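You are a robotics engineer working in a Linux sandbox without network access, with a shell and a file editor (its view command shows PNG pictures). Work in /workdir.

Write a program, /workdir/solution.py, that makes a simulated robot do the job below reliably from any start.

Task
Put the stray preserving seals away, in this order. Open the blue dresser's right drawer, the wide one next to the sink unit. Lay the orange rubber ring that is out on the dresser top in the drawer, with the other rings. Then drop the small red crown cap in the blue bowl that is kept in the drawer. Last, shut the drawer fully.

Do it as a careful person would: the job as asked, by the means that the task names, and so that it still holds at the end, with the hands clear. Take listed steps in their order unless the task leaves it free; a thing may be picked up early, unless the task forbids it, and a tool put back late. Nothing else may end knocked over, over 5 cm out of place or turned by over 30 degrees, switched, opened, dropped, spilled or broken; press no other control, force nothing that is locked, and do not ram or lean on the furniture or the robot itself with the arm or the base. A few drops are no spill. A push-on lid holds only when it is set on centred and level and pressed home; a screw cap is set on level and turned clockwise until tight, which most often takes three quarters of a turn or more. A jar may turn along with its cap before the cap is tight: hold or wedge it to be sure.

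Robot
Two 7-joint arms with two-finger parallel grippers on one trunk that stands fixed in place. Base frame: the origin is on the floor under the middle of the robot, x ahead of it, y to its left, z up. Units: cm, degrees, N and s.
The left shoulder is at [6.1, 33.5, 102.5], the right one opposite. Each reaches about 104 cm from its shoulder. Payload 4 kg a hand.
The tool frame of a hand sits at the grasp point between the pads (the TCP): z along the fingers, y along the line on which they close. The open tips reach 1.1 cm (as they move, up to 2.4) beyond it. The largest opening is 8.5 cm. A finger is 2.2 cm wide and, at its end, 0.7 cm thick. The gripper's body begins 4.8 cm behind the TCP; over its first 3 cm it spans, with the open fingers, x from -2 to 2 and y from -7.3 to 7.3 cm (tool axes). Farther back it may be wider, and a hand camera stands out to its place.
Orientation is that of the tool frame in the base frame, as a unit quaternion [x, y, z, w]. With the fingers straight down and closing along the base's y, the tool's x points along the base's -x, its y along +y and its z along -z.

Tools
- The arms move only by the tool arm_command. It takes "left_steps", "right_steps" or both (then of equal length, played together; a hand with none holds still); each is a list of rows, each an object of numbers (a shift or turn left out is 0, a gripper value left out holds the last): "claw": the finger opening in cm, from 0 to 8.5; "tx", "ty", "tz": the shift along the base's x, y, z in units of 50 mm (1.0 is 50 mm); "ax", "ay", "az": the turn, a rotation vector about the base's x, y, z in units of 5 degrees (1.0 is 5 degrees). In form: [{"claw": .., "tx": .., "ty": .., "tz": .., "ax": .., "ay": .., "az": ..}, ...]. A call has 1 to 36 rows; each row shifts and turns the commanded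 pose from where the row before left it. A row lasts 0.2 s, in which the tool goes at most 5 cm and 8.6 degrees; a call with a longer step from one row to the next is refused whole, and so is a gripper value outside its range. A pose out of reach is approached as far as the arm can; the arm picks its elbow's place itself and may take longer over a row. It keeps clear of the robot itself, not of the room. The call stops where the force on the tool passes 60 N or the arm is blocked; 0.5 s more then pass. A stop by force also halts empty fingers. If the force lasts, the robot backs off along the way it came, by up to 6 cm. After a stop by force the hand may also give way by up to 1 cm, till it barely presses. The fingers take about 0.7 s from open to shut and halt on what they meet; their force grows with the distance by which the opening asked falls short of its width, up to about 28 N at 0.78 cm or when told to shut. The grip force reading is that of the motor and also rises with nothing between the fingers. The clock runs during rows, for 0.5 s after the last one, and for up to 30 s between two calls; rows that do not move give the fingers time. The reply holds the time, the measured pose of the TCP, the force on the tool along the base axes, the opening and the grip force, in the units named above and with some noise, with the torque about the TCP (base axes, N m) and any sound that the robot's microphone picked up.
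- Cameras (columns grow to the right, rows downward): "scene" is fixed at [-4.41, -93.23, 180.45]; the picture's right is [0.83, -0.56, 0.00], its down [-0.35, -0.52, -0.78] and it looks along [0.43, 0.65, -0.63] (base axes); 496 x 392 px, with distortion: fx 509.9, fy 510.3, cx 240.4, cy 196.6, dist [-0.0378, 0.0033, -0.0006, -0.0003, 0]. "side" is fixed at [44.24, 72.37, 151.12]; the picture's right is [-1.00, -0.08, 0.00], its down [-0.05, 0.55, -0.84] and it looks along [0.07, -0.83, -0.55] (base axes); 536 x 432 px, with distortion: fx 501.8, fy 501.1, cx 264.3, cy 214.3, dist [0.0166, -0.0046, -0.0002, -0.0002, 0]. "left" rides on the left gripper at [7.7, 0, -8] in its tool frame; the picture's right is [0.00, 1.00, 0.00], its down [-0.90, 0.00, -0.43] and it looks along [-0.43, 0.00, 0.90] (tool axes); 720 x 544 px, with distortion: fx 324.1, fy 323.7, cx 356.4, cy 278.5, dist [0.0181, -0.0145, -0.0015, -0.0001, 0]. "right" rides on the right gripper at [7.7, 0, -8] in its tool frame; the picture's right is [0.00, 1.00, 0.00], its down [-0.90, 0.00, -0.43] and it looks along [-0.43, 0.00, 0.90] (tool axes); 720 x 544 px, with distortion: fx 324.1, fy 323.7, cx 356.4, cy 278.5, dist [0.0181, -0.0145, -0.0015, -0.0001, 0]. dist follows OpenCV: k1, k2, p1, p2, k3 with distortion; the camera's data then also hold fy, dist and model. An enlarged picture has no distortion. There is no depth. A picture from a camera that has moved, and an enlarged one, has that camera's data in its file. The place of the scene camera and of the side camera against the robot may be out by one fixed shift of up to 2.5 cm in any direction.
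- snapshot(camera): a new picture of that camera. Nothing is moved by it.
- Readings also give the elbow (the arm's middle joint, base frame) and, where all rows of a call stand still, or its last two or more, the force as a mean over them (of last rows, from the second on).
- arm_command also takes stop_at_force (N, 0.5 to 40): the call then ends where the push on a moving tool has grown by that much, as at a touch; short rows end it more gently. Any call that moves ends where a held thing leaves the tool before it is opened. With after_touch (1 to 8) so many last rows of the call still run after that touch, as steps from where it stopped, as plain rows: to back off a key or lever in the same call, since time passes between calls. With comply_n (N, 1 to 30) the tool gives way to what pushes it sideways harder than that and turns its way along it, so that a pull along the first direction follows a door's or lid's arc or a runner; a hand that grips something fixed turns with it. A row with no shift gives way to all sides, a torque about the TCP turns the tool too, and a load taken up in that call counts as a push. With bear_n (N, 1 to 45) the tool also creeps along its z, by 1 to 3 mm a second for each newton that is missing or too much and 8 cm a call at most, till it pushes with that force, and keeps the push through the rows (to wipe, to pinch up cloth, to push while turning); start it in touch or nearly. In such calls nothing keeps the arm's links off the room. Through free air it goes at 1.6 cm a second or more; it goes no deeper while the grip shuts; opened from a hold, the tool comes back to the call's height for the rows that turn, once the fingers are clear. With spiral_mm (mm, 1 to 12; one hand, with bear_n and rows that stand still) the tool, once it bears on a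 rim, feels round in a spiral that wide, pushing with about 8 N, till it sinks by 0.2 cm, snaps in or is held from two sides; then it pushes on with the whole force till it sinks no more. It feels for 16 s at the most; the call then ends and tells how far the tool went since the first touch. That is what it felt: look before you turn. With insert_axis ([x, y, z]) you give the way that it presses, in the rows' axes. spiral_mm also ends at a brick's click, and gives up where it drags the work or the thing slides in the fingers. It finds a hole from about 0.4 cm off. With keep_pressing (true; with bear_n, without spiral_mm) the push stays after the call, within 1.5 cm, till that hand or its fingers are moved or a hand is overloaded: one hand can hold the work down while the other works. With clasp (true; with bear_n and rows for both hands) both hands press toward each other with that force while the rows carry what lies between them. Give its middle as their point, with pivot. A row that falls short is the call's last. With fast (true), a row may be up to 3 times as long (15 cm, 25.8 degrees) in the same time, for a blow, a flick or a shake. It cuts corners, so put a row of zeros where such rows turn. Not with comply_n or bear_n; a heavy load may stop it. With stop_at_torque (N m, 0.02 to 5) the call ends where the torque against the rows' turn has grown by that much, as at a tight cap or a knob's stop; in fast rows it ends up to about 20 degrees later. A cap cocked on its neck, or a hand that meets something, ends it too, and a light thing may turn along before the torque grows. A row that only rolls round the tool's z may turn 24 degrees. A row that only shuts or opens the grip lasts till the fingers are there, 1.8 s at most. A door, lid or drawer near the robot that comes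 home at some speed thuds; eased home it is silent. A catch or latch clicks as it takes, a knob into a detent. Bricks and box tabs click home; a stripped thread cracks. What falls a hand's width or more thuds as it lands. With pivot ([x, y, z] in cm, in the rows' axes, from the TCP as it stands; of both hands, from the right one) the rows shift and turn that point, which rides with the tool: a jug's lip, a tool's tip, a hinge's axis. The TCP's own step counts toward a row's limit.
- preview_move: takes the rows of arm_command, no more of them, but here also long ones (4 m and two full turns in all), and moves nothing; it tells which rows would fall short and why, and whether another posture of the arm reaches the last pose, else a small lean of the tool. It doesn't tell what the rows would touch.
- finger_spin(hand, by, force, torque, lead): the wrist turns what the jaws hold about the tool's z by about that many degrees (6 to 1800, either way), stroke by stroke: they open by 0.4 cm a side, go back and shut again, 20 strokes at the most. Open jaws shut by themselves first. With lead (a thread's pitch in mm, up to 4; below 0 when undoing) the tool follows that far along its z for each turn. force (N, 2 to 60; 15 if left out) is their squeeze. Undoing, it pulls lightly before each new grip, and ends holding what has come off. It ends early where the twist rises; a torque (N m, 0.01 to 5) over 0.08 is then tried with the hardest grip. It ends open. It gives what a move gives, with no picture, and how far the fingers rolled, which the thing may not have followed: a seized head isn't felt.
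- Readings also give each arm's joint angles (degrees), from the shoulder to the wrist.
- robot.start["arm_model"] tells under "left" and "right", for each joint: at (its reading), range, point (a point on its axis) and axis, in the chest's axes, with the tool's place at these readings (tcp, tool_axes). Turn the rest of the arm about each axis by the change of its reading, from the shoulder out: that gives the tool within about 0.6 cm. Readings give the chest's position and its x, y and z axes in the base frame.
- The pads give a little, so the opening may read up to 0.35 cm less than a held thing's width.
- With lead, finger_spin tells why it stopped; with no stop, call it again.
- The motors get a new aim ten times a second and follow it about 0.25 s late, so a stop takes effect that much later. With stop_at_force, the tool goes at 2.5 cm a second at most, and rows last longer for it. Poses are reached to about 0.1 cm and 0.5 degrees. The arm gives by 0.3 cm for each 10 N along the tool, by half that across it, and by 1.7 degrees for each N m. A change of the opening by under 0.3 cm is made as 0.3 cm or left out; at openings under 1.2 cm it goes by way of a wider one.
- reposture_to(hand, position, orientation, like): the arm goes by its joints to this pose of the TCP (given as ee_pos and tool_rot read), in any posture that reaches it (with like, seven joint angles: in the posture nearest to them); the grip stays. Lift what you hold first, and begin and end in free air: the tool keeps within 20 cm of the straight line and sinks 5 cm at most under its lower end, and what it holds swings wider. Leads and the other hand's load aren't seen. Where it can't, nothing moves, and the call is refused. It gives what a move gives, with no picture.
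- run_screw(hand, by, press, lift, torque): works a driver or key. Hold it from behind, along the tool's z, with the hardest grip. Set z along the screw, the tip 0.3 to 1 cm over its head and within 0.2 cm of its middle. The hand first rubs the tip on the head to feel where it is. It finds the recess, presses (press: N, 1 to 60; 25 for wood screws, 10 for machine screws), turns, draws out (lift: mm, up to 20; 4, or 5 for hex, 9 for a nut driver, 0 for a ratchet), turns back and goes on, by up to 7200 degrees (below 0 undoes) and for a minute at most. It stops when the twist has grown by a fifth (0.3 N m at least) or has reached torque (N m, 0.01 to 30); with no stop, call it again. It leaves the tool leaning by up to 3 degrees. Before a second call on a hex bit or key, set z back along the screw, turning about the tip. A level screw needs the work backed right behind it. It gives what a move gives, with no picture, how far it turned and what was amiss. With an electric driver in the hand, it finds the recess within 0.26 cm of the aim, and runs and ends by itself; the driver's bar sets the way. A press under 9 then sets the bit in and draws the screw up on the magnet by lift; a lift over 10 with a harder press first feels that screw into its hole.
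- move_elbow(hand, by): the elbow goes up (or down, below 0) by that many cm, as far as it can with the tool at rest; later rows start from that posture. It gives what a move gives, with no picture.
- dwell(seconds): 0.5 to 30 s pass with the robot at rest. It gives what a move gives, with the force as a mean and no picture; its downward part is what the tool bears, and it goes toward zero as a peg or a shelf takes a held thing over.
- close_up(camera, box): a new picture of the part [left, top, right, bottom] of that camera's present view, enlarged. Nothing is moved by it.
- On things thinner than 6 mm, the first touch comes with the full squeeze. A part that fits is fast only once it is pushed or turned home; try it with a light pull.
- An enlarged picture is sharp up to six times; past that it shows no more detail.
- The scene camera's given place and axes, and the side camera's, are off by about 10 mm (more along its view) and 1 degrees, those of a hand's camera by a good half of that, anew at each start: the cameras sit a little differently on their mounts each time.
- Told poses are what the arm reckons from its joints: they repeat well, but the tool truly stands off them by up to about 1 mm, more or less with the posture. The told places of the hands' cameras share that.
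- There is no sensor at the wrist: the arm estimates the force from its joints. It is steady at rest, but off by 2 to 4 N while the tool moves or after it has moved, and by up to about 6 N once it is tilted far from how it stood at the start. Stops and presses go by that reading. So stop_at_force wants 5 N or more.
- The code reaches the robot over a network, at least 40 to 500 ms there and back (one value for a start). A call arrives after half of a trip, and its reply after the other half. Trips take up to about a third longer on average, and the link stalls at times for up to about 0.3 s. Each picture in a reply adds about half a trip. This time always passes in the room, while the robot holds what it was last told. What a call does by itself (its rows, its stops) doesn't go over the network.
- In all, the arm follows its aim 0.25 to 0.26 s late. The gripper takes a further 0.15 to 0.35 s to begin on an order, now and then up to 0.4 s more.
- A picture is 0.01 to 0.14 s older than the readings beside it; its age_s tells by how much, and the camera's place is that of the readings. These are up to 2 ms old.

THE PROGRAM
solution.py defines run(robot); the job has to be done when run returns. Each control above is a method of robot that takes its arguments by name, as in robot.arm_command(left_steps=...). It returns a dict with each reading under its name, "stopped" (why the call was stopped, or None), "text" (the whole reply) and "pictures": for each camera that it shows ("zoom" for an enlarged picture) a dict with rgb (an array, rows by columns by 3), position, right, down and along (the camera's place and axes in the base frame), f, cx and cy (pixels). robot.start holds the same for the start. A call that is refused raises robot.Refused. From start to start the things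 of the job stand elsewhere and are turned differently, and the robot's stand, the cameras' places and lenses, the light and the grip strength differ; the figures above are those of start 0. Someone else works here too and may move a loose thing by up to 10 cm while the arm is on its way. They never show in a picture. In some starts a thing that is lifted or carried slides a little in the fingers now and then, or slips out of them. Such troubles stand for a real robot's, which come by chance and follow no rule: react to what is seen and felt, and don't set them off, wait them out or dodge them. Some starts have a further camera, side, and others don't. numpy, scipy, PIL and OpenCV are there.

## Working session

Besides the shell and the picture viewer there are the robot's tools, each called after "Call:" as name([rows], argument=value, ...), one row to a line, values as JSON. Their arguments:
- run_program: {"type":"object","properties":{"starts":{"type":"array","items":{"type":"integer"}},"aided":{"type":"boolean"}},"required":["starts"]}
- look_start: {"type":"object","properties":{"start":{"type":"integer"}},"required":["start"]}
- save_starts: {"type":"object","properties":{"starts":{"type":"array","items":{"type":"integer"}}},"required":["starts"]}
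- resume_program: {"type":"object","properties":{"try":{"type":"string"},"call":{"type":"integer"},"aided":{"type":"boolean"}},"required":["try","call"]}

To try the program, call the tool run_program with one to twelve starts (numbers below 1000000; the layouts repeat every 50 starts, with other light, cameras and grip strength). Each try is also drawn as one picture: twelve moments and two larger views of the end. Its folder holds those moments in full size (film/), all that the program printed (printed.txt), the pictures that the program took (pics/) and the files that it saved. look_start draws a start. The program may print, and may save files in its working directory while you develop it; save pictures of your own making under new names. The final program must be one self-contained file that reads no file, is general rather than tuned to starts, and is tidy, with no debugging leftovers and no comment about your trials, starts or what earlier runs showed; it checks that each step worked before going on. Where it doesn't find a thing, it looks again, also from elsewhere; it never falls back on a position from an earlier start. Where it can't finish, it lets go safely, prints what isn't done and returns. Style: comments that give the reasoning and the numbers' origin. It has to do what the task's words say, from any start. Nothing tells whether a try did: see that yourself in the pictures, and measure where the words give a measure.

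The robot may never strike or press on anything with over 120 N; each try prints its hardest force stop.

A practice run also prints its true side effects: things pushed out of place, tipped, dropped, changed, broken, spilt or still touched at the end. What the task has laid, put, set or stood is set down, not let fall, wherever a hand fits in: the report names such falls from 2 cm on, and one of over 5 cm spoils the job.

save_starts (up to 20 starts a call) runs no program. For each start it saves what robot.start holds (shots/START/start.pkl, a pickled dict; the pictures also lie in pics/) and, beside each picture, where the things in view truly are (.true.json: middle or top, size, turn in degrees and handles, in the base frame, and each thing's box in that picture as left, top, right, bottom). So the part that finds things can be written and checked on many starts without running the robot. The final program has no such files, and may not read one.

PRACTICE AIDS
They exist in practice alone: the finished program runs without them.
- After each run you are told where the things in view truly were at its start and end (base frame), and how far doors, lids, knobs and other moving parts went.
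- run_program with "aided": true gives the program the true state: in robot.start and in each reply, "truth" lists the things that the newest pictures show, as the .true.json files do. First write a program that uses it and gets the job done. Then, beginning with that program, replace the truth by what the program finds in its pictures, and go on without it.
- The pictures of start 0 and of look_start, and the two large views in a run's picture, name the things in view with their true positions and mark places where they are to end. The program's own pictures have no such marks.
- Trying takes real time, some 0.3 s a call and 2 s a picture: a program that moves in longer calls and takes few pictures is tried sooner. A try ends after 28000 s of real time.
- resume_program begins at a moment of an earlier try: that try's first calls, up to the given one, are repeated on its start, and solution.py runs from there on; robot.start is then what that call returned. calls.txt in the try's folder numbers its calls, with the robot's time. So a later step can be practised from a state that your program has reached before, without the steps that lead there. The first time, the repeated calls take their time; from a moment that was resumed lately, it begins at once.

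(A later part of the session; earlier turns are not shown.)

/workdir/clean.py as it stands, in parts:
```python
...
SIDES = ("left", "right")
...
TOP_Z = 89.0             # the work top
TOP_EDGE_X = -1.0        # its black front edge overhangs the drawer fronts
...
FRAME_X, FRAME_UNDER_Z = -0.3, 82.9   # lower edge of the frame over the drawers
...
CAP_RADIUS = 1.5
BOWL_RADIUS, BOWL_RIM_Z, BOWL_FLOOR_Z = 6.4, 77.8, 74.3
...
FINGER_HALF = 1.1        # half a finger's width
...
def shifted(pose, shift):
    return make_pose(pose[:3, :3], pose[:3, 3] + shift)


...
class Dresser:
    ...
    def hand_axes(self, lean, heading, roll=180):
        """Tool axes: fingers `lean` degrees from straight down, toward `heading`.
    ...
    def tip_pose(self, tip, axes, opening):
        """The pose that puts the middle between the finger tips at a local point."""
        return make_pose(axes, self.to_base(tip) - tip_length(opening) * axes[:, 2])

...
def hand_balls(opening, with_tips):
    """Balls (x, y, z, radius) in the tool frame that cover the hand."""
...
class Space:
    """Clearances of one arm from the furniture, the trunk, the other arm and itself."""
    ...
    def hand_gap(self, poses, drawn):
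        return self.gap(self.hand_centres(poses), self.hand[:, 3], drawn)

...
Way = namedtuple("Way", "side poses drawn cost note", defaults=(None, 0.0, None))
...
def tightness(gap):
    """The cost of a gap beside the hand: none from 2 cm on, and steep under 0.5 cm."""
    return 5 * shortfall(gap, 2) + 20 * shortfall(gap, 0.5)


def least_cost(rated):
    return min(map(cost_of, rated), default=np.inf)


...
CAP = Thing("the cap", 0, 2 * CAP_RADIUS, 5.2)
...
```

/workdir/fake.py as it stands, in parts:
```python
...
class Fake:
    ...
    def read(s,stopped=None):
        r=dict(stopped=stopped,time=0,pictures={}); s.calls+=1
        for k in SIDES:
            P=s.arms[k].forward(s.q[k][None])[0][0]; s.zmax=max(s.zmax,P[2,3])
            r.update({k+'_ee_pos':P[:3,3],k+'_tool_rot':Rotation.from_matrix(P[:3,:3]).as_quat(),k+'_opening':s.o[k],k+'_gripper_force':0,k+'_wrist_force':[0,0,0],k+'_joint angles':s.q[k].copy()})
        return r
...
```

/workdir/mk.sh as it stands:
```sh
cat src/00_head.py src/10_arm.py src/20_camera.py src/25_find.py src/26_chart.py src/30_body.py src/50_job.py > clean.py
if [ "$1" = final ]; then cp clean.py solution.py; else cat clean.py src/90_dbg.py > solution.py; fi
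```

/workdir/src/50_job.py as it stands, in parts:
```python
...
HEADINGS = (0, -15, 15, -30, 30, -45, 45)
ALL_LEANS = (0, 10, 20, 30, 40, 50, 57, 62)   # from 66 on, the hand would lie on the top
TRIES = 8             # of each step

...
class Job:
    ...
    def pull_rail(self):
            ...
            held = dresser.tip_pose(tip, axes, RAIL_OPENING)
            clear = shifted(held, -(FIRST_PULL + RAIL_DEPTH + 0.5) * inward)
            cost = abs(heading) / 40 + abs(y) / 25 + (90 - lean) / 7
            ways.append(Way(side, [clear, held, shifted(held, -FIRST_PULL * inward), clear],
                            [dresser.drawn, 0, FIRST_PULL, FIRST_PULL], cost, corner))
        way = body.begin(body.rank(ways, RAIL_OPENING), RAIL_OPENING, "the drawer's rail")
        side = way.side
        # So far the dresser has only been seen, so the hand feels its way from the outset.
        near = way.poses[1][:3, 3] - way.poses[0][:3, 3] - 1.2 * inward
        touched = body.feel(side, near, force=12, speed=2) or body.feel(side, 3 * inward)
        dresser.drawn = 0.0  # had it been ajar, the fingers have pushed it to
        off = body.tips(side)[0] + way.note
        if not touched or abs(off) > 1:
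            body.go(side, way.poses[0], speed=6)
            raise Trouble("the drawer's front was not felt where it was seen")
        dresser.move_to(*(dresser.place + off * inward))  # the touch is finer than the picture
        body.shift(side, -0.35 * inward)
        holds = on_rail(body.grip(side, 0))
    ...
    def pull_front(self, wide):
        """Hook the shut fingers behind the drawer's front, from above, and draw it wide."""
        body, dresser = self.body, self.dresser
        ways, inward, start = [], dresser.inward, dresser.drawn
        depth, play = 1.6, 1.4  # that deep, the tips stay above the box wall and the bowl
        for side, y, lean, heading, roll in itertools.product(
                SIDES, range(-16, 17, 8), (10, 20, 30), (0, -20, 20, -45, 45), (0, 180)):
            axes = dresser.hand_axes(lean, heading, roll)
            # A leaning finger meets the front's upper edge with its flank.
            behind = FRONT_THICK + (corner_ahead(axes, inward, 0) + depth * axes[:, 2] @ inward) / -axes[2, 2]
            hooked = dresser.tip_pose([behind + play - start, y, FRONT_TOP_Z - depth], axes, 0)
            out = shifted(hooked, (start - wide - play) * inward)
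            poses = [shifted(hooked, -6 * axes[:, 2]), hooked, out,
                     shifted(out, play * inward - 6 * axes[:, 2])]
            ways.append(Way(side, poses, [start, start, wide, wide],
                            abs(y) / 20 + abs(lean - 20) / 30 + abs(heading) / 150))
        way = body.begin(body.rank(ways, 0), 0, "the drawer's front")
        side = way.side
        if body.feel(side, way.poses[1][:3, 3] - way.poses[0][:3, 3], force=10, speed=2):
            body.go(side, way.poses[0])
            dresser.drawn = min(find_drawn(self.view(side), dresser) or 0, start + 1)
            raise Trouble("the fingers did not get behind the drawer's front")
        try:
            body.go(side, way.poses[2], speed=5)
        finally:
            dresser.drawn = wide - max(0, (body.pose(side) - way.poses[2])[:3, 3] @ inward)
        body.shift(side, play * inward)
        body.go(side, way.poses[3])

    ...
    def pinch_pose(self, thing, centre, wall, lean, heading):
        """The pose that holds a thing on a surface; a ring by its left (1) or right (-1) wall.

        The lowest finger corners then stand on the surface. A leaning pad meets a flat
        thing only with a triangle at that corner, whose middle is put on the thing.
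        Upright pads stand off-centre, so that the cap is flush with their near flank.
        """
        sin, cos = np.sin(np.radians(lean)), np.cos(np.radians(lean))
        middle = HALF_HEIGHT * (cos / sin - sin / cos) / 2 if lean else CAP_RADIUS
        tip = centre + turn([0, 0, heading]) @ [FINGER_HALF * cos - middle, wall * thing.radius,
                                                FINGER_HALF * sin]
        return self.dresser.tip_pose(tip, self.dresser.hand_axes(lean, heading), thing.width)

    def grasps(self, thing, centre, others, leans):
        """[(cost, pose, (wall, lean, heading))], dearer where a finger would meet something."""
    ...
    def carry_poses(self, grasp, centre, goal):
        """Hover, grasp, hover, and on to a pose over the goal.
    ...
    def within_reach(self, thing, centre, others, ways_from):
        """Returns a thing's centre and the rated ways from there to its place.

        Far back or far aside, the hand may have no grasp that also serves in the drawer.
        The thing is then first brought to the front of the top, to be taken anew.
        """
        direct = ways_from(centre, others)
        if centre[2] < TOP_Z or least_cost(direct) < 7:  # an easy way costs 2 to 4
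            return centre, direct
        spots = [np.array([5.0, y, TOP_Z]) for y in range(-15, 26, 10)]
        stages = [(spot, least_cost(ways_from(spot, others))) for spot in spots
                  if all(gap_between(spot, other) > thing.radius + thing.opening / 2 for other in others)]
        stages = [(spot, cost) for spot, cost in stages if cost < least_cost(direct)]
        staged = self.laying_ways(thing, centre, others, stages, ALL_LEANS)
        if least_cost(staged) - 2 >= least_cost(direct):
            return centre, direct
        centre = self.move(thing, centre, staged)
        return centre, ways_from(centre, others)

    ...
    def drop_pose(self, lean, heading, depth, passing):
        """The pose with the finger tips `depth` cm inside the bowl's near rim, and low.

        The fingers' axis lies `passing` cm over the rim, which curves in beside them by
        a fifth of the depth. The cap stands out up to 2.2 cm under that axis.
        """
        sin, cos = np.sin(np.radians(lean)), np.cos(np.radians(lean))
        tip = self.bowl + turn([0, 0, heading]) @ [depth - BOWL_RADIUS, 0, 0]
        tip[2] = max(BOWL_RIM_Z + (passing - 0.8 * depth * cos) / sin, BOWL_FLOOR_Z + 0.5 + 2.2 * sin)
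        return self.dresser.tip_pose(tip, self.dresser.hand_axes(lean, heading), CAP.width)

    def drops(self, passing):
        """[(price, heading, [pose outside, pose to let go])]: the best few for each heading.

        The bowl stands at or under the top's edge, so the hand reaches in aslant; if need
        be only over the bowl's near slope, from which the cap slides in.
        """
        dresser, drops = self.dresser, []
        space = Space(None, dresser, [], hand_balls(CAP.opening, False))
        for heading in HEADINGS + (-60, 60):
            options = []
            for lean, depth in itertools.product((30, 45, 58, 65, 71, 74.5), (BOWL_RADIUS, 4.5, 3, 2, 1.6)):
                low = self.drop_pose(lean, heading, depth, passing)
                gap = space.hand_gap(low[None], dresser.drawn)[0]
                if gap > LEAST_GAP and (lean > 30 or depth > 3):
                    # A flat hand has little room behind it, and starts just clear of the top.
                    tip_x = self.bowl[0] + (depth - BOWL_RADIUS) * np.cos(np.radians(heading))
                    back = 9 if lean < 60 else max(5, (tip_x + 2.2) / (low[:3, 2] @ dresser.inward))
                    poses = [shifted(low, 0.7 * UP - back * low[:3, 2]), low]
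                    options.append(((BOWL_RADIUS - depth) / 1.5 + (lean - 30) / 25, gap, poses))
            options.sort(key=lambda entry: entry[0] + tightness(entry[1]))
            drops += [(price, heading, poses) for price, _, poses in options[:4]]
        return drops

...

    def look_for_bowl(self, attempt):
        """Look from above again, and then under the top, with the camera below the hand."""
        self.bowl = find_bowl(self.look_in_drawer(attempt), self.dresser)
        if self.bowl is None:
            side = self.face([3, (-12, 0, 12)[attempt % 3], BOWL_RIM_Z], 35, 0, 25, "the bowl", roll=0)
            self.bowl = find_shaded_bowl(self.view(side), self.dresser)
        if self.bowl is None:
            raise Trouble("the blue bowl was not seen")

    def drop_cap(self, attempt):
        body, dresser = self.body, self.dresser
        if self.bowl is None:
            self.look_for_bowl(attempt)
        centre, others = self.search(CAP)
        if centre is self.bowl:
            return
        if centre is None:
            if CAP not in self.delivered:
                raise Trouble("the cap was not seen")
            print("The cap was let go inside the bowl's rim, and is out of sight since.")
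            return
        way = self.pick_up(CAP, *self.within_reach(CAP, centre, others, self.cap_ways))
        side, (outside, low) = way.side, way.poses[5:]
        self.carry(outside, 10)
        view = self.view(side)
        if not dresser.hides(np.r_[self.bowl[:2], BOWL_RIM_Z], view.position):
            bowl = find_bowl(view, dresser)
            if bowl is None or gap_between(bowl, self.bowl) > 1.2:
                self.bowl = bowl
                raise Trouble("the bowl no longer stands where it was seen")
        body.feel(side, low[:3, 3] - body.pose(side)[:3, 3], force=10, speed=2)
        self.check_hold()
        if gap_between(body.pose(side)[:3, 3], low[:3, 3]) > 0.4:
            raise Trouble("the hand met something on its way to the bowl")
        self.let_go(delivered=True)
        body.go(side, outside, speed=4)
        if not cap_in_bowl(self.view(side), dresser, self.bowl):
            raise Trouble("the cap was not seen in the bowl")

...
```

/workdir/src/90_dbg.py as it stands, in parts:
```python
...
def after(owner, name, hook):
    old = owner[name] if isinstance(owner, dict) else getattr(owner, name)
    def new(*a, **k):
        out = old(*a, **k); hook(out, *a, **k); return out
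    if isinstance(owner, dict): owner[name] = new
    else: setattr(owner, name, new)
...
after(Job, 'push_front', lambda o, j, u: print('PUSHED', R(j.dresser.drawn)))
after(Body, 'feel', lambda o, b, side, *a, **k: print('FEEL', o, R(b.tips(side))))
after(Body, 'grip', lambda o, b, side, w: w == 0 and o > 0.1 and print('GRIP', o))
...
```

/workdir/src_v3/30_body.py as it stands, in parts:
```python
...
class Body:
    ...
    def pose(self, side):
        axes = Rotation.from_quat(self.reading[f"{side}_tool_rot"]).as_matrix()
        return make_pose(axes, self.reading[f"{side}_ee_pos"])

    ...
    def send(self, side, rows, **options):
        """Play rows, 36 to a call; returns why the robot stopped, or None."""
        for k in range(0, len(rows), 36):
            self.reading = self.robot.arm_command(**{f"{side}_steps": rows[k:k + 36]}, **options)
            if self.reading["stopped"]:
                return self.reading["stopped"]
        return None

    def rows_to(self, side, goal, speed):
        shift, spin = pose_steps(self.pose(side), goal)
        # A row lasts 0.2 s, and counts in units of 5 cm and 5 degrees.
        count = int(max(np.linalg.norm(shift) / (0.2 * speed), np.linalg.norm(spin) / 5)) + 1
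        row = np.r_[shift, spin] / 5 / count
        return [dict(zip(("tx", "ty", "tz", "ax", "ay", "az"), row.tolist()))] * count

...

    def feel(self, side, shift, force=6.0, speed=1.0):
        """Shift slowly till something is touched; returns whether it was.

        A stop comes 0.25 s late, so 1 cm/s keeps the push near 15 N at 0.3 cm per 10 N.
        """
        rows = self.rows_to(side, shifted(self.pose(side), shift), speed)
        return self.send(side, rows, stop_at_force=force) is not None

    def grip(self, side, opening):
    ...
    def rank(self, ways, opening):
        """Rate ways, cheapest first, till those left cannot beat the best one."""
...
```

Call:
run_program(starts=[2098,2148,2101])

```text
start 2098: the program ran to its end; ended at 305 s after 168 calls; force stops 0; side effects: none; picture: runs/023_start2098/film.png
truly, at the start (base frame, cm): dresser right drawer middle [62.7, 56.9, 75.0], slid to 0.0 (shut 0.0, open 32.2); rubber jar ring middle [45.2, 67.0, 89.3], turned -136.0 degrees; red crown cap middle [61.6, 63.1, 89.3], turned 170.0 degrees
truly, at the end (base frame, cm): dresser right drawer middle [62.7, 56.9, 75.0], slid to -0.0 (shut 0.0, open 32.2); rubber jar ring middle [48.5, 62.4, 73.9], turned -106.0 degrees; red crown cap middle [87.1, 59.4, 74.3], turned 76.0 degrees; descaler spray trigger middle [36.3, 91.0, 106.2], turned to -0.0 degrees (shut 0.0, open 22.0); sponge middle [22.3, 88.8, 90.6]; descaler spray middle [38.4, 88.9, 100.0], turned -135.0 degrees
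truly, parts that move: dresser right drawer slides from 0 (shut) to 322 (open) mm: 0 at the start, 0 to 231.7 on the way, -0 at the end; dresser right door turns from 0 (shut) to 95 (open) degrees: 0 at the start, 0 to 0 on the way, -0 at the end; glass cleaner trigger turns from 0 (shut) to 22 (open) degrees: -0 at the start, -0 to -0 on the way, -0 at the end; descaler spray trigger turns from 0 (shut) to 22 (open) degrees: -0 at the start, -0 to -0 on the way, -0 at the end; dresser left drawer slides from 0 (shut) to 322 (open) mm: 0 at the start, 0 to 0 on the way, 0 at the end; bike cleaner trigger turns from 0 (shut) to 22 (open) degrees: -0 at the start, -0 to -0 on the way, -0 at the end; sink drawer slides from 0 (shut) to 334 (open) mm: 0 at the start, 0 to 0 on the way, 0 at the end; dresser upper right door turns from 0 (shut) to 95 (open) degrees: 0 at the start, 0 to 0 on the way, 0 at the end
Trouble: the cap was not seen in the bowl.
The cap was let go inside the bowl's rim, and is out of sight since.
Done: the ring and the cap are put away and the drawer is shut.

start 2148: the program ran to its end; ended at 406 s after 224 calls; force stops 0; side effects: none; picture: runs/023_start2148/film.png
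truly, at the start (base frame, cm): dresser right drawer middle [62.7, 56.9, 75.0], slid to 0.0 (shut 0.0, open 32.2); rubber jar ring middle [45.2, 67.0, 89.3], turned -136.0 degrees; red crown cap middle [61.6, 63.1, 89.3], turned 170.0 degrees; dresser upper right door middle [61.1, 56.3, 150.9], turned to 0.0 degrees (shut 0.0, open 95.0); descaler spray middle [38.4, 88.9, 100.0], turned -135.0 degrees; descaler spray trigger middle [36.3, 91.0, 106.2], turned to -0.0 degrees (shut 0.0, open 22.0)
truly, at the end (base frame, cm): dresser right drawer middle [62.7, 56.9, 75.0], slid to -0.0 (shut 0.0, open 32.2); rubber jar ring middle [60.1, 49.4, 73.9], turned -105.0 degrees; red crown cap middle [87.2, 58.3, 74.3], turned 91.0 degrees; descaler spray trigger middle [36.3, 91.0, 106.2], turned to -0.0 degrees (shut 0.0, open 22.0); sponge middle [22.3, 88.8, 90.6]; descaler spray middle [38.4, 88.9, 100.0], turned -135.0 degrees
truly, parts that move: dresser right drawer slides from 0 (shut) to 322 (open) mm: 0 at the start, 0 to 231.1 on the way, -0 at the end; dresser upper right door turns from 0 (shut) to 95 (open) degrees: 0 at the start, 0 to 0 on the way, 0 at the end; descaler spray trigger turns from 0 (shut) to 22 (open) degrees: -0 at the start, -0 to -0 on the way, -0 at the end; dresser right door turns from 0 (shut) to 95 (open) degrees: 0 at the start, 0 to 0 on the way, -0 at the end; dresser left drawer slides from 0 (shut) to 322 (open) mm: 0 at the start, 0 to 0 on the way, 0 at the end; glass cleaner trigger turns from 0 (shut) to 22 (open) degrees: -0 at the start, -0 to -0 on the way, -0 at the end; sink drawer slides from 0 (shut) to 334 (open) mm: 0 at the start, 0 to 0 on the way, 0 at the end
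Trouble: the hand met something on its way to the bowl.
Trouble: the cap was not seen in the bowl.
The cap was let go inside the bowl's rim, and is out of sight since.
Done: the ring and the cap are put away and the drawer is shut.

start 2101: the program ran to its end; ended at 332 s after 144 calls; force stops 0; side effects: none; picture: runs/023_start2101/film.png
truly, at the start (base frame, cm): dresser right drawer middle [62.7, 56.9, 75.0], slid to 0.0 (shut 0.0, open 32.2); rubber jar ring middle [44.1, 59.7, 89.3], turned 160.0 degrees; red crown cap middle [57.3, 72.6, 89.3], turned -7.0 degrees
truly, at the end (base frame, cm): dresser right drawer middle [62.7, 56.9, 75.0], slid to -0.0 (shut 0.0, open 32.2); rubber jar ring middle [61.0, 49.3, 73.9], turned 165.0 degrees; red crown cap middle [84.6, 57.7, 74.3], turned 139.0 degrees; kernel bowl middle [83.0, 58.0, 75.7], turned -118.0 degrees; descaler spray trigger middle [36.3, 91.0, 106.2], turned to -0.0 degrees (shut 0.0, open 22.0); sponge middle [22.3, 88.8, 90.6]; descaler spray middle [38.4, 88.9, 100.0], turned -135.0 degrees
truly, parts that move: dresser right drawer slides from 0 (shut) to 322 (open) mm: 0 at the start, 0 to 232 on the way, -0 at the end; dresser right door turns from 0 (shut) to 95 (open) degrees: 0 at the start, 0 to 0 on the way, -0 at the end; glass cleaner trigger turns from 0 (shut) to 22 (open) degrees: -0 at the start, -0 to -0 on the way, -0 at the end; descaler spray trigger turns from 0 (shut) to 22 (open) degrees: -0 at the start, -0 to -0 on the way, -0 at the end; dresser left drawer slides from 0 (shut) to 322 (open) mm: 0 at the start, 0 to 0 on the way, 0 at the end; sink drawer slides from 0 (shut) to 334 (open) mm: 0 at the start, 0 to 0 on the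 way, 0 at the end; dresser upper right door turns from 0 (shut) to 95 (open) degrees: 0 at the start, 0 to 0 on the way, 0 at the end
Done: the ring and the cap are put away and the drawer is shut.
```

```bash
cd /workdir && for s in 2098 2148; do echo == $s; grep -E "^(PLAN the cap|SHADED|SURVEY|RAIL|BOWL|INBOWL|Trouble|NEAR|HOPERR|FOUND)" runs/023_start$s/log.txt | cut -c1-170;  grep -B5 -A3 "'stop_at_force': 10" runs/023_start$s/log.txt | tail -n +10 | cut -c1-230; done
```

```text
== 2098
RAIL [52.0, 46.22, 45.05]
BOWL None view 3
SURVEY 23.1 4 bowl None [[-11.3, 16.8], [-14.3, 13.8], [-14.3, 17.3]]
FOUND the ring [9.26, 19.26, 89.0] view 4
BOWL None view 9
SHADED [11.2, -15.8, 74.3] view 10
FOUND the cap [17.64, 4.95, 89.0] view 11
PLAN the cap left 38.13 best 38.13 (30, 0) (30, 0) [2.0, -5.0, 96.0] [-38, 29, -25, 96, 44, 37, -58] r2:0+0 l2:135+0
HOPERR 12.68 [-37.0, 27.0, -55.0, 101.0, -47.0, -3.0, 22.0] [-37.0, 26.0, -54.0, 101.0, -35.0, -3.0, 9.0]
PLAN the cap left 35.25 best 35.25 (0, 0) (74, 0) [4.0, -16.0, 79.0] [-43, 50, -65, 71, -136, -84, 118] r2:0+0 l3:305+56
NEAR links 0.7 211.2
NEAR links 0.7 212.3
INBOWL False view 19
Trouble: the cap was not seen in the bowl.
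INBOWL False view 21
INBOWL False view 23
INBOWL False view 25
FOUND the cap None view 25
--
  t200 l tip [4.86, -15.83, 92.07] F [1.1, -0.9, 1.3] o 3.09 37.8 q [-26, 57, -60, 55, -133, -88, 116] links 2.5   
  t204 l tip [-4.07, -15.83, 92.01] F [0.7, 1.8, -0.2] o 3.09 37.3 q [16, 52, -29, 116, -80, -94, 20] links 12.9   
  t206 l tip [-2.23, -15.72, 81.8] F [1.1, 0.9, -1.4] o 3.09 37.8 q [16, 67, -24, 113, -72, -95, 10] links 8.7   
VIEW 18 left
NEAR links 0.7 211.2
  t211 l tip [6.47, -15.87, 78.82] F [1.0, 1.7, -0.9] o 3.09 38.3 q [9, 70, -19, 106, -62, -88, 13] links 0.7 {'stop_at_force': 10}  
FEEL False [6.47, -15.87, 78.82]
NEAR links 0.7 212.3
  t212 l tip [6.3, -15.87, 78.85] F [1.0, 1.7, -0.8] o 4.44 0.0 q [9, 70, -19, 106, -62, -88, 13] links 0.7   
== 2148
RAIL [51.84, 46.46, 45.17]
BOWL None view 3
SURVEY 23.08 4 bowl None [[-14.8, 12.8], [-11.8, 14.3], [-14.8, -4.2], [-10.3, 17.8], [-13.3, 17.3]]
FOUND the ring [9.71, 18.84, 89.0] view 4
BOWL None view 9
SHADED [11.2, -15.9, 74.3] view 10
FOUND the cap [19.1, 4.99, 89.0] view 11
PLAN the cap left 37.52 best 37.52 (30, 0) (30, 0) [2.0, -5.0, 96.0] [-47, 34, -39, 93, 54, 43, -63] r2:268+-0 l3:120+2
PLAN the cap left 35.25 best 35.25 (0, 0) (75, 0) [4.0, -16.0, 79.0] [-43, 50, -65, 71, -136, -84, 119] r2:0+0 l3:314+52
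Trouble: the hand met something on its way to the bowl.
FOUND the cap [6.2, -5.03, 89.0] view 19
PLAN the cap left 35.01 best 35.01 (10, 0) (10, 0) [4.0, -5.0, 96.0] [-44, 45, -63, 81, -131, -74, 113] r2:0+0 l2:116+0
PLAN the cap left 32.8 best 32.8 (0, 0) (75, 0) [4.0, -16.0, 79.0] [-43, 50, -64, 71, -137, -84, 119] r2:0+0 l2:19+0
INBOWL False view 27
Trouble: the cap was not seen in the bowl.
INBOWL False view 29
INBOWL False view 31
INBOWL False view 33
FOUND the cap None view 33
--
  t218 l tip [4.63, -4.88, 93.98] F [-0.3, -0.6, 0.2] o 3.08 27.0 q [-43, 50, -65, 71, -136, -84, 118] links 2.7   
  t220 l tip [5.04, -15.9, 91.95] F [-1.1, -0.3, 1.8] o 3.08 26.7 q [-26, 58, -61, 54, -132, -89, 116] links 2.2   
  t223 l tip [-4.17, -15.82, 92.13] F [1.7, 4.2, 1.2] o 3.08 26.9 q [15, 52, -30, 117, -79, -95, 19] links 12.6   
  t225 l tip [-2.23, -15.94, 81.81] F [2.4, 1.8, 4.4] o 3.08 27.2 q [16, 66, -25, 113, -72, -95, 10] links 8.9   
VIEW 18 left
  t228 l tip [-0.01, -15.94, 81.05] F [1.1, 4.4, 2.7] o 3.08 26.6 q [14, 67, -24, 112, -69, -93, 11] links 6.7 {'stop_at_force': 10} stopped in row 9 (left hand): the force on the tool changed by as much as was asked; the commande
FEEL True [-0.01, -15.94, 81.05]
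Trouble: the hand met something on its way to the bowl.
  t229 l tip [-2.13, -15.84, 82.04] F [1.3, 3.4, 3.2] o 3.08 26.6 q [16, 66, -25, 112, -72, -95, 10] links 8.8   
--
  t299 l tip [4.55, -5.12, 94.01] F [-1.3, 1.4, 0.0] o 3.08 26.9 q [-43, 50, -64, 71, -137, -84, 119] links 2.7   
  t301 l tip [4.98, -15.84, 91.96] F [-0.2, 1.5, 0.3] o 3.08 27.0 q [-26, 57, -60, 55, -134, -88, 116] links 2.3   
  t304 l tip [-4.2, -15.96, 92.08] F [1.7, 3.0, 4.0] o 3.08 26.6 q [17, 52, -28, 117, -79, -94, 19] links 12.7   
  t306 l tip [-2.15, -15.92, 81.85] F [2.3, 3.5, 4.2] o 3.08 26.4 q [16, 66, -24, 113, -72, -94, 10] links 8.9   
VIEW 26 left
  t312 l tip [6.27, -15.9, 78.9] F [1.4, 4.1, 3.2] o 3.08 26.9 q [9, 69, -18, 107, -62, -87, 13] links 1.1 {'stop_at_force': 10}  
FEEL False [6.27, -15.9, 78.9]
  t313 l tip [6.15, -15.9, 78.97] F [1.6, 4.2, 3.3] o 4.48 0.1 q [9, 69, -18, 107, -62, -87, 13] links 1.1   
  t316 l tip [-2.36, -15.92, 82.03] F [2.3, 2.9, 2.7] o 4.48 0.1 q [16, 66, -24, 113, -72, -95, 10] links 8.9   
```

```bash
cd /workdir && python - <<'EOF'
def sub(path, old, new):
    s=open(path).read(); assert s.count(old)==1, (s.count(old), old)
    open(path,'w').write(s.replace(old,new))
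J='src/50_job.py'
s=open(J).read()
a=s.index("    def drops(self, passing):"); b=s.index("    def look_for_bowl(self, attempt):")
new='''    def plain_drops(self):
        """[(price, heading, pose outside, pose to let go)]: the best few for each heading.

        The bowl stands at or under the top's edge, so the hand reaches in aslant; if need
        be only over the bowl's near slope, from which the cap slides in.
        """
        dresser, drops = self.dresser, []
        space = Space(None, dresser, [], hand_balls(CAP.opening, False))
        for heading in HEADINGS + (-60, 60):
            options = []
            for lean, depth in itertools.product((30, 45, 58, 65, 71), (BOWL_RADIUS, 4.5, 3, 2)):
                low = self.drop_pose(lean, heading, depth, CAP_STANDS_OUT + 0.3)
                gap = space.hand_gap(low[None], dresser.drawn)[0]
                if gap > 0.3 and (lean > 30 or depth > 3):
                    options.append(((BOWL_RADIUS - depth) / 1.5 + (lean - 30) / 25, gap, low))
            options.sort(key=lambda entry: entry[0] + tightness(entry[1]))
            drops += [(price, heading, shifted(low, -9 * low[:3, 2]), low)
                      for price, _, low in options[:4]]
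        return drops

    def skimming_drops(self):
        """The same for a cap that is flush with the fingers' lower flank.

        These reach a bowl whose middle is up to 11.5 cm under the top. The hand starts low
        and a little steeper, so that the cap clears the frame and the wrist the drawer.
        """
        dresser, start = self.dresser, [TOP_EDGE_X - 1.2, self.bowl[1], FRAME_UNDER_Z - 2.7]
        return [(7 - depth, 0, dresser.tip_pose(start, dresser.hand_axes(lean - 4, 0), CAP.width),
                 self.drop_pose(lean, 0, depth, FINGER_HALF + 0.25))
                for lean, depth in itertools.product((68, 71, 73, 74.5), (2, 1.5))]

    def cap_ways(self, centre, others):
        """Ways to take the cap to the bowl."""
        plain = self.grasps(CAP, centre, others, ALL_LEANS)
        flush = [(cost, shifted(grasp, (FINGER_HALF - CAP_RADIUS) * grasp[:3, 0]), style)
                 for cost, grasp, style in self.grasps(CAP, centre, others, (0,))]
        ways = []
        for (cost, grasp, (_, _, heading)), (price, end_heading, outside, low) in itertools.chain(
                itertools.product(plain, self.plain_drops()),
                itertools.product(flush, self.skimming_drops())):
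            if abs(end_heading - heading) <= 45:
                poses = self.carry_poses(grasp, centre, shifted(outside, -2 * self.dresser.inward))
                total = cost + price + abs(end_heading - heading) / 60
                ways += [Way(side, poses + [outside, low], None, total) for side in SIDES]
        return self.body.rank(ways, CAP.opening)

'''
open(J,'w').write(s[:a]+new+s[b:])
sub(J,'''        Upright pads stand off-centre, so that the cap is flush with their near flank.
''','')
sub(J,"if lean else CAP_RADIUS\n","if lean else FINGER_HALF\n")
sub(J,'''        a fifth of the depth. The cap stands out up to 2.2 cm under that axis.
''','''        a fifth of the depth.
''')
sub(J,"BOWL_FLOOR_Z + 0.5 + 2.2 * sin)","BOWL_FLOOR_Z + 0.5 + CAP_STANDS_OUT * sin)")
sub(J,"TRIES = 8 ","CAP_STANDS_OUT = 2.2  # at most, under the axis of leaning fingers\nTRIES = 8 ")
sub(J,"body.feel(side, low[:3, 3] - body.pose(side)[:3, 3], force=10, speed=2)","body.feel_to(side, low, force=10, speed=2)")
sub(J,"        if centre[2] < TOP_Z or least_cost(direct) < 7:  # an easy way costs 2 to 4\n",
      "        easy = least_cost(direct) < 7  # most ways cost 2 to 5\n        if easy or centre[2] < TOP_Z or (direct and centre[0] < 8):\n")
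sub(J,"        near = way.poses[1][:3, 3] - way.poses[0][:3, 3] - 1.2 * inward\n        touched = body.feel(side, near, force=12, speed=2) or",
      "        near = shifted(way.poses[1], -1.2 * inward)\n        touched = body.feel_to(side, near, force=12, speed=2) or")
sub(J,"if body.feel(side, way.poses[1][:3, 3] - way.poses[0][:3, 3], force=10, speed=2):","if body.feel_to(side, way.poses[1], force=10, speed=2):")
B='src/30_body.py'
sub(B,'''    def feel(self, side, shift, force=6.0, speed=1.0):
        """Shift slowly till something is touched; returns whether it was.

        A stop comes 0.25 s late, so 1 cm/s keeps the push near 15 N at 0.3 cm per 10 N.
        """
        rows = self.rows_to(side, shifted(self.pose(side), shift), speed)
        return self.send(side, rows, stop_at_force=force) is not None
''','''    def feel_to(self, side, goal, force, speed):
        """Move in a straight line, but only till something is touched; returns whether it was."""
        return self.send(side, self.rows_to(side, goal, speed), stop_at_force=force) is not None

    def feel(self, side, shift, force=6.0, speed=1.0):
        """Feel for a surface. A stop comes 0.25 s late, so 1 cm/s keeps the push near 15 N."""
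        return self.feel_to(side, shifted(self.pose(side), shift), force, speed)
''')
sub('src/90_dbg.py',"after(Body, 'feel', ","after(Body, 'feel_to', ")
EOF
sh mk.sh; export OMP_NUM_THREADS=1 OPENBLAS_NUM_THREADS=1
python fake.py v 48 1 2>&1 | grep -E '^(PLAN the cap|Trouble|[0-9])' | cut -c1-200
```

```text
PLAN the cap left 37.07 best 37.07 (40, 0) (40, 0) [1.0, -15.0, 95.0] [-42, 30, -32, 107, 78, 33, -91] r2:0+0 l2:117+0
PLAN the cap left 34.26 best 34.26 (0, 0) (74, 0) [4.0, -16.0, 79.0] [-30, 65, -85, 55, 66, 100, -72] r2:0+0 l2:95+0
48 23s z120 l2.1 l4.7*46 l0.8 l1.5 l4.1 l1.6 l37. l34. r2.0*62 r0.2 r2.0 ['NEAR links 0.8 0', 'NEAR links 0.8 0']
PLAN the cap left 13.57 best 13.57 (40, 15) (40, 15) [1.0, -16.0, 95.0] [-38, 30, -17, 102, 68, 32, -89] r2:0+0 l2:120+0
PLAN the cap left 10.33 best 10.33 (0, 0) (68, 0) [1.0, -14.0, 79.0] [-30, 65, -85, 55, 66, 100, -72] r2:0+0 l3:99+5
1 32s z128 l2.2*42 l4.7*40 l0.8 l1.5 l3.0 l2.4 l13. l10. r2.0*50 r0.2 r2.0 []
```

Call:
run_program(starts=[2198,2248,2298,2348,2151,2201])

```text
start 2198: the program ran to its end; ended at 318 s after 169 calls; force stops 0; side effects: none; picture: runs/024_start2198/film.png
truly, at the start (base frame, cm): dresser right drawer middle [62.7, 56.9, 75.0], slid to 0.0 (shut 0.0, open 32.2); rubber jar ring middle [45.3, 67.0, 89.3], turned -136.0 degrees; red crown cap middle [61.7, 63.1, 89.3], turned 170.0 degrees; descaler spray middle [38.4, 88.8, 100.0], turned -135.0 degrees; descaler spray trigger middle [36.3, 91.0, 106.2], turned to -0.0 degrees (shut 0.0, open 22.0); pegs drawer middle [55.9, 93.3, 116.3], slid to 0.0 (shut 0.0, open 13.0)
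truly, at the end (base frame, cm): dresser right drawer middle [62.7, 56.9, 75.0], slid to -0.0 (shut 0.0, open 32.2); rubber jar ring middle [60.8, 49.3, 73.9], turned -105.0 degrees; red crown cap middle [87.0, 59.1, 74.3], turned 99.0 degrees; descaler spray trigger middle [36.3, 91.0, 106.2], turned to -0.0 degrees (shut 0.0, open 22.0); sponge middle [22.3, 88.8, 90.6]; descaler spray middle [38.4, 88.8, 100.0], turned -135.0 degrees
truly, parts that move: dresser right drawer slides from 0 (shut) to 322 (open) mm: 0 at the start, 0 to 231.5 on the way, -0 at the end; descaler spray trigger turns from 0 (shut) to 22 (open) degrees: -0 at the start, -0 to -0 on the way, -0 at the end; pegs drawer slides from 0 (shut) to 130 (open) mm: 0 at the start, 0 to 0 on the way, 0 at the end; dresser right door turns from 0 (shut) to 95 (open) degrees: 0 at the start, 0 to 0 on the way, -0 at the end; glass cleaner trigger turns from 0 (shut) to 22 (open) degrees: -0 at the start, -0 to -0 on the way, -0 at the end; labels drawer slides from 0 (shut) to 130 (open) mm: 0 at the start, 0 to 0 on the way, 0 at the end; dresser left drawer slides from 0 (shut) to 322 (open) mm: 0 at the start, 0 to 0 on the way, 0 at the end; bike cleaner trigger turns from 0 (shut) to 22 (open) degrees: -0 at the start, -0 to -0 on the way, -0 at the end
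Trouble: the cap was not seen in the bowl.
The cap was let go inside the bowl's rim, and is out of sight since.
Done: the ring and the cap are put away and the drawer is shut.

start 2248: the program ran to its end; ended at 305 s after 168 calls; force stops 0; side effects: none; picture: runs/024_start2248/film.png
truly, at the start (base frame, cm): dresser right drawer middle [62.7, 56.9, 75.0], slid to 0.0 (shut 0.0, open 32.2); rubber jar ring middle [45.2, 67.0, 89.3], turned -136.0 degrees; red crown cap middle [61.6, 63.1, 89.3], turned 170.0 degrees; descaler spray middle [38.4, 88.9, 100.0], turned -135.0 degrees; dresser upper right door middle [61.1, 56.3, 150.9], turned to 0.0 degrees (shut 0.0, open 95.0)
truly, at the end (base frame, cm): dresser right drawer middle [62.7, 56.9, 75.0], slid to -0.0 (shut 0.0, open 32.2); rubber jar ring middle [60.8, 49.5, 73.9], turned -106.0 degrees; red crown cap middle [87.2, 58.8, 74.3], turned 101.0 degrees; descaler spray trigger middle [36.3, 91.0, 106.2], turned to -0.0 degrees (shut 0.0, open 22.0); sponge middle [22.3, 88.8, 90.6]; descaler spray middle [38.4, 88.9, 100.0], turned -135.0 degrees
truly, parts that move: dresser right drawer slides from 0 (shut) to 322 (open) mm: 0 at the start, 0 to 231.5 on the way, -0 at the end; dresser upper right door turns from 0 (shut) to 95 (open) degrees: 0 at the start, 0 to 0 on the way, 0 at the end; dresser right door turns from 0 (shut) to 95 (open) degrees: 0 at the start, 0 to 0 on the way, -0 at the end; glass cleaner trigger turns from 0 (shut) to 22 (open) degrees: -0 at the start, -0 to -0 on the way, -0 at the end; descaler spray trigger turns from 0 (shut) to 22 (open) degrees: -0 at the start, -0 to -0 on the way, -0 at the end; dresser left drawer slides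 from 0 (shut) to 322 (open) mm: 0 at the start, 0 to 0 on the way, 0 at the end; sink drawer slides from 0 (shut) to 334 (open) mm: 0 at the start, 0 to 0 on the way, 0 at the end
Trouble: the cap was not seen in the bowl.
The cap was let go inside the bowl's rim, and is out of sight since.
Done: the ring and the cap are put away and the drawer is shut.

start 2298: the program ran to its end; ended at 326 s after 172 calls; force stops 0; side effects: none; picture: runs/024_start2298/film.png
truly, at the start (base frame, cm): dresser right drawer middle [62.7, 56.9, 75.0], slid to 0.0 (shut 0.0, open 32.2); rubber jar ring middle [45.2, 67.0, 89.3], turned -136.0 degrees; red crown cap middle [61.6, 63.1, 89.3], turned 170.0 degrees; descaler spray middle [38.4, 88.9, 100.0], turned -135.0 degrees; dresser upper right door middle [61.1, 56.3, 150.9], turned to 0.0 degrees (shut 0.0, open 95.0)
truly, at the end (base frame, cm): dresser right drawer middle [62.7, 56.9, 75.0], slid to -0.0 (shut 0.0, open 32.2); rubber jar ring middle [49.6, 65.0, 73.9], turned -105.0 degrees; red crown cap middle [86.8, 58.3, 74.3], turned 102.0 degrees; descaler spray trigger middle [36.3, 91.0, 106.2], turned to -0.0 degrees (shut 0.0, open 22.0); sponge middle [22.3, 88.8, 90.6]; descaler spray middle [38.4, 88.9, 100.0], turned -135.0 degrees
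truly, parts that move: dresser right drawer slides from 0 (shut) to 322 (open) mm: 0 at the start, 0 to 232 on the way, -0 at the end; dresser upper right door turns from 0 (shut) to 95 (open) degrees: 0 at the start, 0 to 0 on the way, 0 at the end; dresser right door turns from 0 (shut) to 95 (open) degrees: 0 at the start, 0 to 0 on the way, -0 at the end; glass cleaner trigger turns from 0 (shut) to 22 (open) degrees: -0 at the start, -0 to -0 on the way, -0 at the end; descaler spray trigger turns from 0 (shut) to 22 (open) degrees: -0 at the start, -0 to -0 on the way, -0 at the end; pegs drawer slides from 0 (shut) to 130 (open) mm: 0 at the start, 0 to 0 on the way, 0 at the end; dresser left drawer slides from 0 (shut) to 322 (open) mm: 0 at the start, 0 to 0 on the way, 0 at the end; labels drawer slides from 0 (shut) to 130 (open) mm: 0 at the start, 0 to 0 on the way, 0 at the end
Trouble: the cap was not seen in the bowl.
The cap was let go inside the bowl's rim, and is out of sight since.
Done: the ring and the cap are put away and the drawer is shut.

start 2348: the program ran to its end; ended at 411 s after 177 calls; force stops 0; side effects: none; picture: runs/024_start2348/film.png
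truly, at the start (base frame, cm): dresser right drawer middle [62.7, 56.9, 75.0], slid to 0.0 (shut 0.0, open 32.2); rubber jar ring middle [45.2, 67.0, 89.3], turned -136.0 degrees; red crown cap middle [61.6, 63.1, 89.3], turned 170.0 degrees
truly, at the end (base frame, cm): dresser right drawer middle [62.7, 56.9, 75.0], slid to -0.0 (shut 0.0, open 32.2); rubber jar ring middle [61.2, 49.6, 74.3], turned -105.0 degrees; red crown cap middle [87.6, 58.8, 74.3], turned 91.0 degrees; descaler spray trigger middle [36.3, 91.0, 106.2], turned to -0.0 degrees (shut 0.0, open 22.0); sponge middle [22.3, 88.8, 90.6]; descaler spray middle [38.4, 88.9, 100.0], turned -135.0 degrees
truly, parts that move: dresser right drawer slides from 0 (shut) to 322 (open) mm: 0 at the start, 0 to 230.8 on the way, -0 at the end; dresser right door turns from 0 (shut) to 95 (open) degrees: 0 at the start, 0 to 0 on the way, -0 at the end; glass cleaner trigger turns from 0 (shut) to 22 (open) degrees: -0 at the start, -0 to -0 on the way, -0 at the end; descaler spray trigger turns from 0 (shut) to 22 (open) degrees: -0 at the start, -0 to -0 on the way, -0 at the end; pegs drawer slides from 0 (shut) to 130 (open) mm: 0 at the start, 0 to 0 on the way, 0 at the end; labels drawer slides from 0 (shut) to 130 (open) mm: 0 at the start, 0 to 0 on the way, 0 at the end; dresser left drawer slides from 0 (shut) to 322 (open) mm: 0 at the start, 0 to 0 on the way, 0 at the end; sink drawer slides from 0 (shut) to 334 (open) mm: 0 at the start, 0 to 0 on the way, 0 at the end
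Trouble: the cap no longer lies where it was seen.
Trouble: the cap was not seen in the bowl.
The cap was let go inside the bowl's rim, and is out of sight since.
Done: the ring and the cap are put away and the drawer is shut.

start 2151: the program ran to its end; ended at 232 s after 103 calls; force stops 0; side effects: none; picture: runs/024_start2151/film.png
truly, at the start (base frame, cm): dresser right drawer middle [62.7, 56.9, 75.0], slid to 0.0 (shut 0.0, open 32.2); rubber jar ring middle [44.1, 59.7, 89.3], turned 160.0 degrees; red crown cap middle [57.3, 72.6, 89.3], turned -7.0 degrees
truly, at the end (base frame, cm): dresser right drawer middle [62.7, 56.9, 75.0], slid to -0.0 (shut 0.0, open 32.2); rubber jar ring middle [48.7, 62.4, 73.9], turned -166.0 degrees; red crown cap middle [81.3, 57.6, 74.3], turned -8.0 degrees
truly, parts that move: dresser right drawer slides from 0 (shut) to 322 (open) mm: 0 at the start, 0 to 231.8 on the way, -0 at the end; dresser right door turns from 0 (shut) to 95 (open) degrees: 0 at the start, 0 to 0 on the way, -0 at the end; glass cleaner trigger turns from 0 (shut) to 22 (open) degrees: -0 at the start, -0 to -0 on the way, -0 at the end; descaler spray trigger turns from 0 (shut) to 22 (open) degrees: -0 at the start, -0 to -0 on the way, -0 at the end; dresser left drawer slides from 0 (shut) to 322 (open) mm: 0 at the start, 0 to 0 on the way, 0 at the end; sink drawer slides from 0 (shut) to 334 (open) mm: 0 at the start, 0 to 0 on the way, 0 at the end; bike cleaner trigger turns from 0 (shut) to 22 (open) degrees: -0 at the start, -0 to -0 on the way, -0 at the end
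Done: the ring and the cap are put away and the drawer is shut.

start 2201: the program ran to its end; ended at 286 s after 143 calls; force stops 0; side effects: none; picture: runs/024_start2201/film.png
truly, at the start (base frame, cm): dresser right drawer middle [62.7, 56.9, 75.0], slid to 0.0 (shut 0.0, open 32.2); rubber jar ring middle [44.1, 59.7, 89.3], turned 160.0 degrees; red crown cap middle [57.3, 72.6, 89.3], turned -7.0 degrees; dresser upper right door middle [61.2, 56.3, 150.9], turned to 0.0 degrees (shut 0.0, open 95.0); descaler spray middle [38.4, 88.8, 100.0], turned -135.0 degrees; descaler spray trigger middle [36.3, 91.0, 106.2], turned to -0.0 degrees (shut 0.0, open 22.0)
truly, at the end (base frame, cm): dresser right drawer middle [62.7, 56.9, 75.0], slid to -0.0 (shut 0.0, open 32.2); rubber jar ring middle [60.9, 49.4, 73.9], turned 164.0 degrees; red crown cap middle [81.0, 56.9, 74.3], turned -89.0 degrees; kernel bowl middle [82.7, 57.5, 75.7], turned -126.0 degrees; descaler spray trigger middle [36.3, 91.0, 106.2], turned to -0.0 degrees (shut 0.0, open 22.0); sponge middle [22.3, 88.8, 90.6]; descaler spray middle [38.4, 88.8, 100.0], turned -135.0 degrees
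truly, parts that move: dresser right drawer slides from 0 (shut) to 322 (open) mm: 0 at the start, 0 to 232.9 on the way, -0 at the end; dresser upper right door turns from 0 (shut) to 95 (open) degrees: 0 at the start, 0 to 0 on the way, 0 at the end; descaler spray trigger turns from 0 (shut) to 22 (open) degrees: -0 at the start, -0 to -0 on the way, -0 at the end; dresser right door turns from 0 (shut) to 95 (open) degrees: 0 at the start, 0 to 0 on the way, -0 at the end; pegs drawer slides from 0 (shut) to 130 (open) mm: 0 at the start, 0 to 0 on the way, 0 at the end; labels drawer slides from 0 (shut) to 130 (open) mm: 0 at the start, 0 to 0 on the way, 0 at the end; dresser left drawer slides from 0 (shut) to 322 (open) mm: 0 at the start, 0 to 0 on the way, 0 at the end; glass cleaner trigger turns from 0 (shut) to 22 (open) degrees: -0 at the start, -0 to -0 on the way, -0 at the end
Done: the ring and the cap are put away and the drawer is shut.
```

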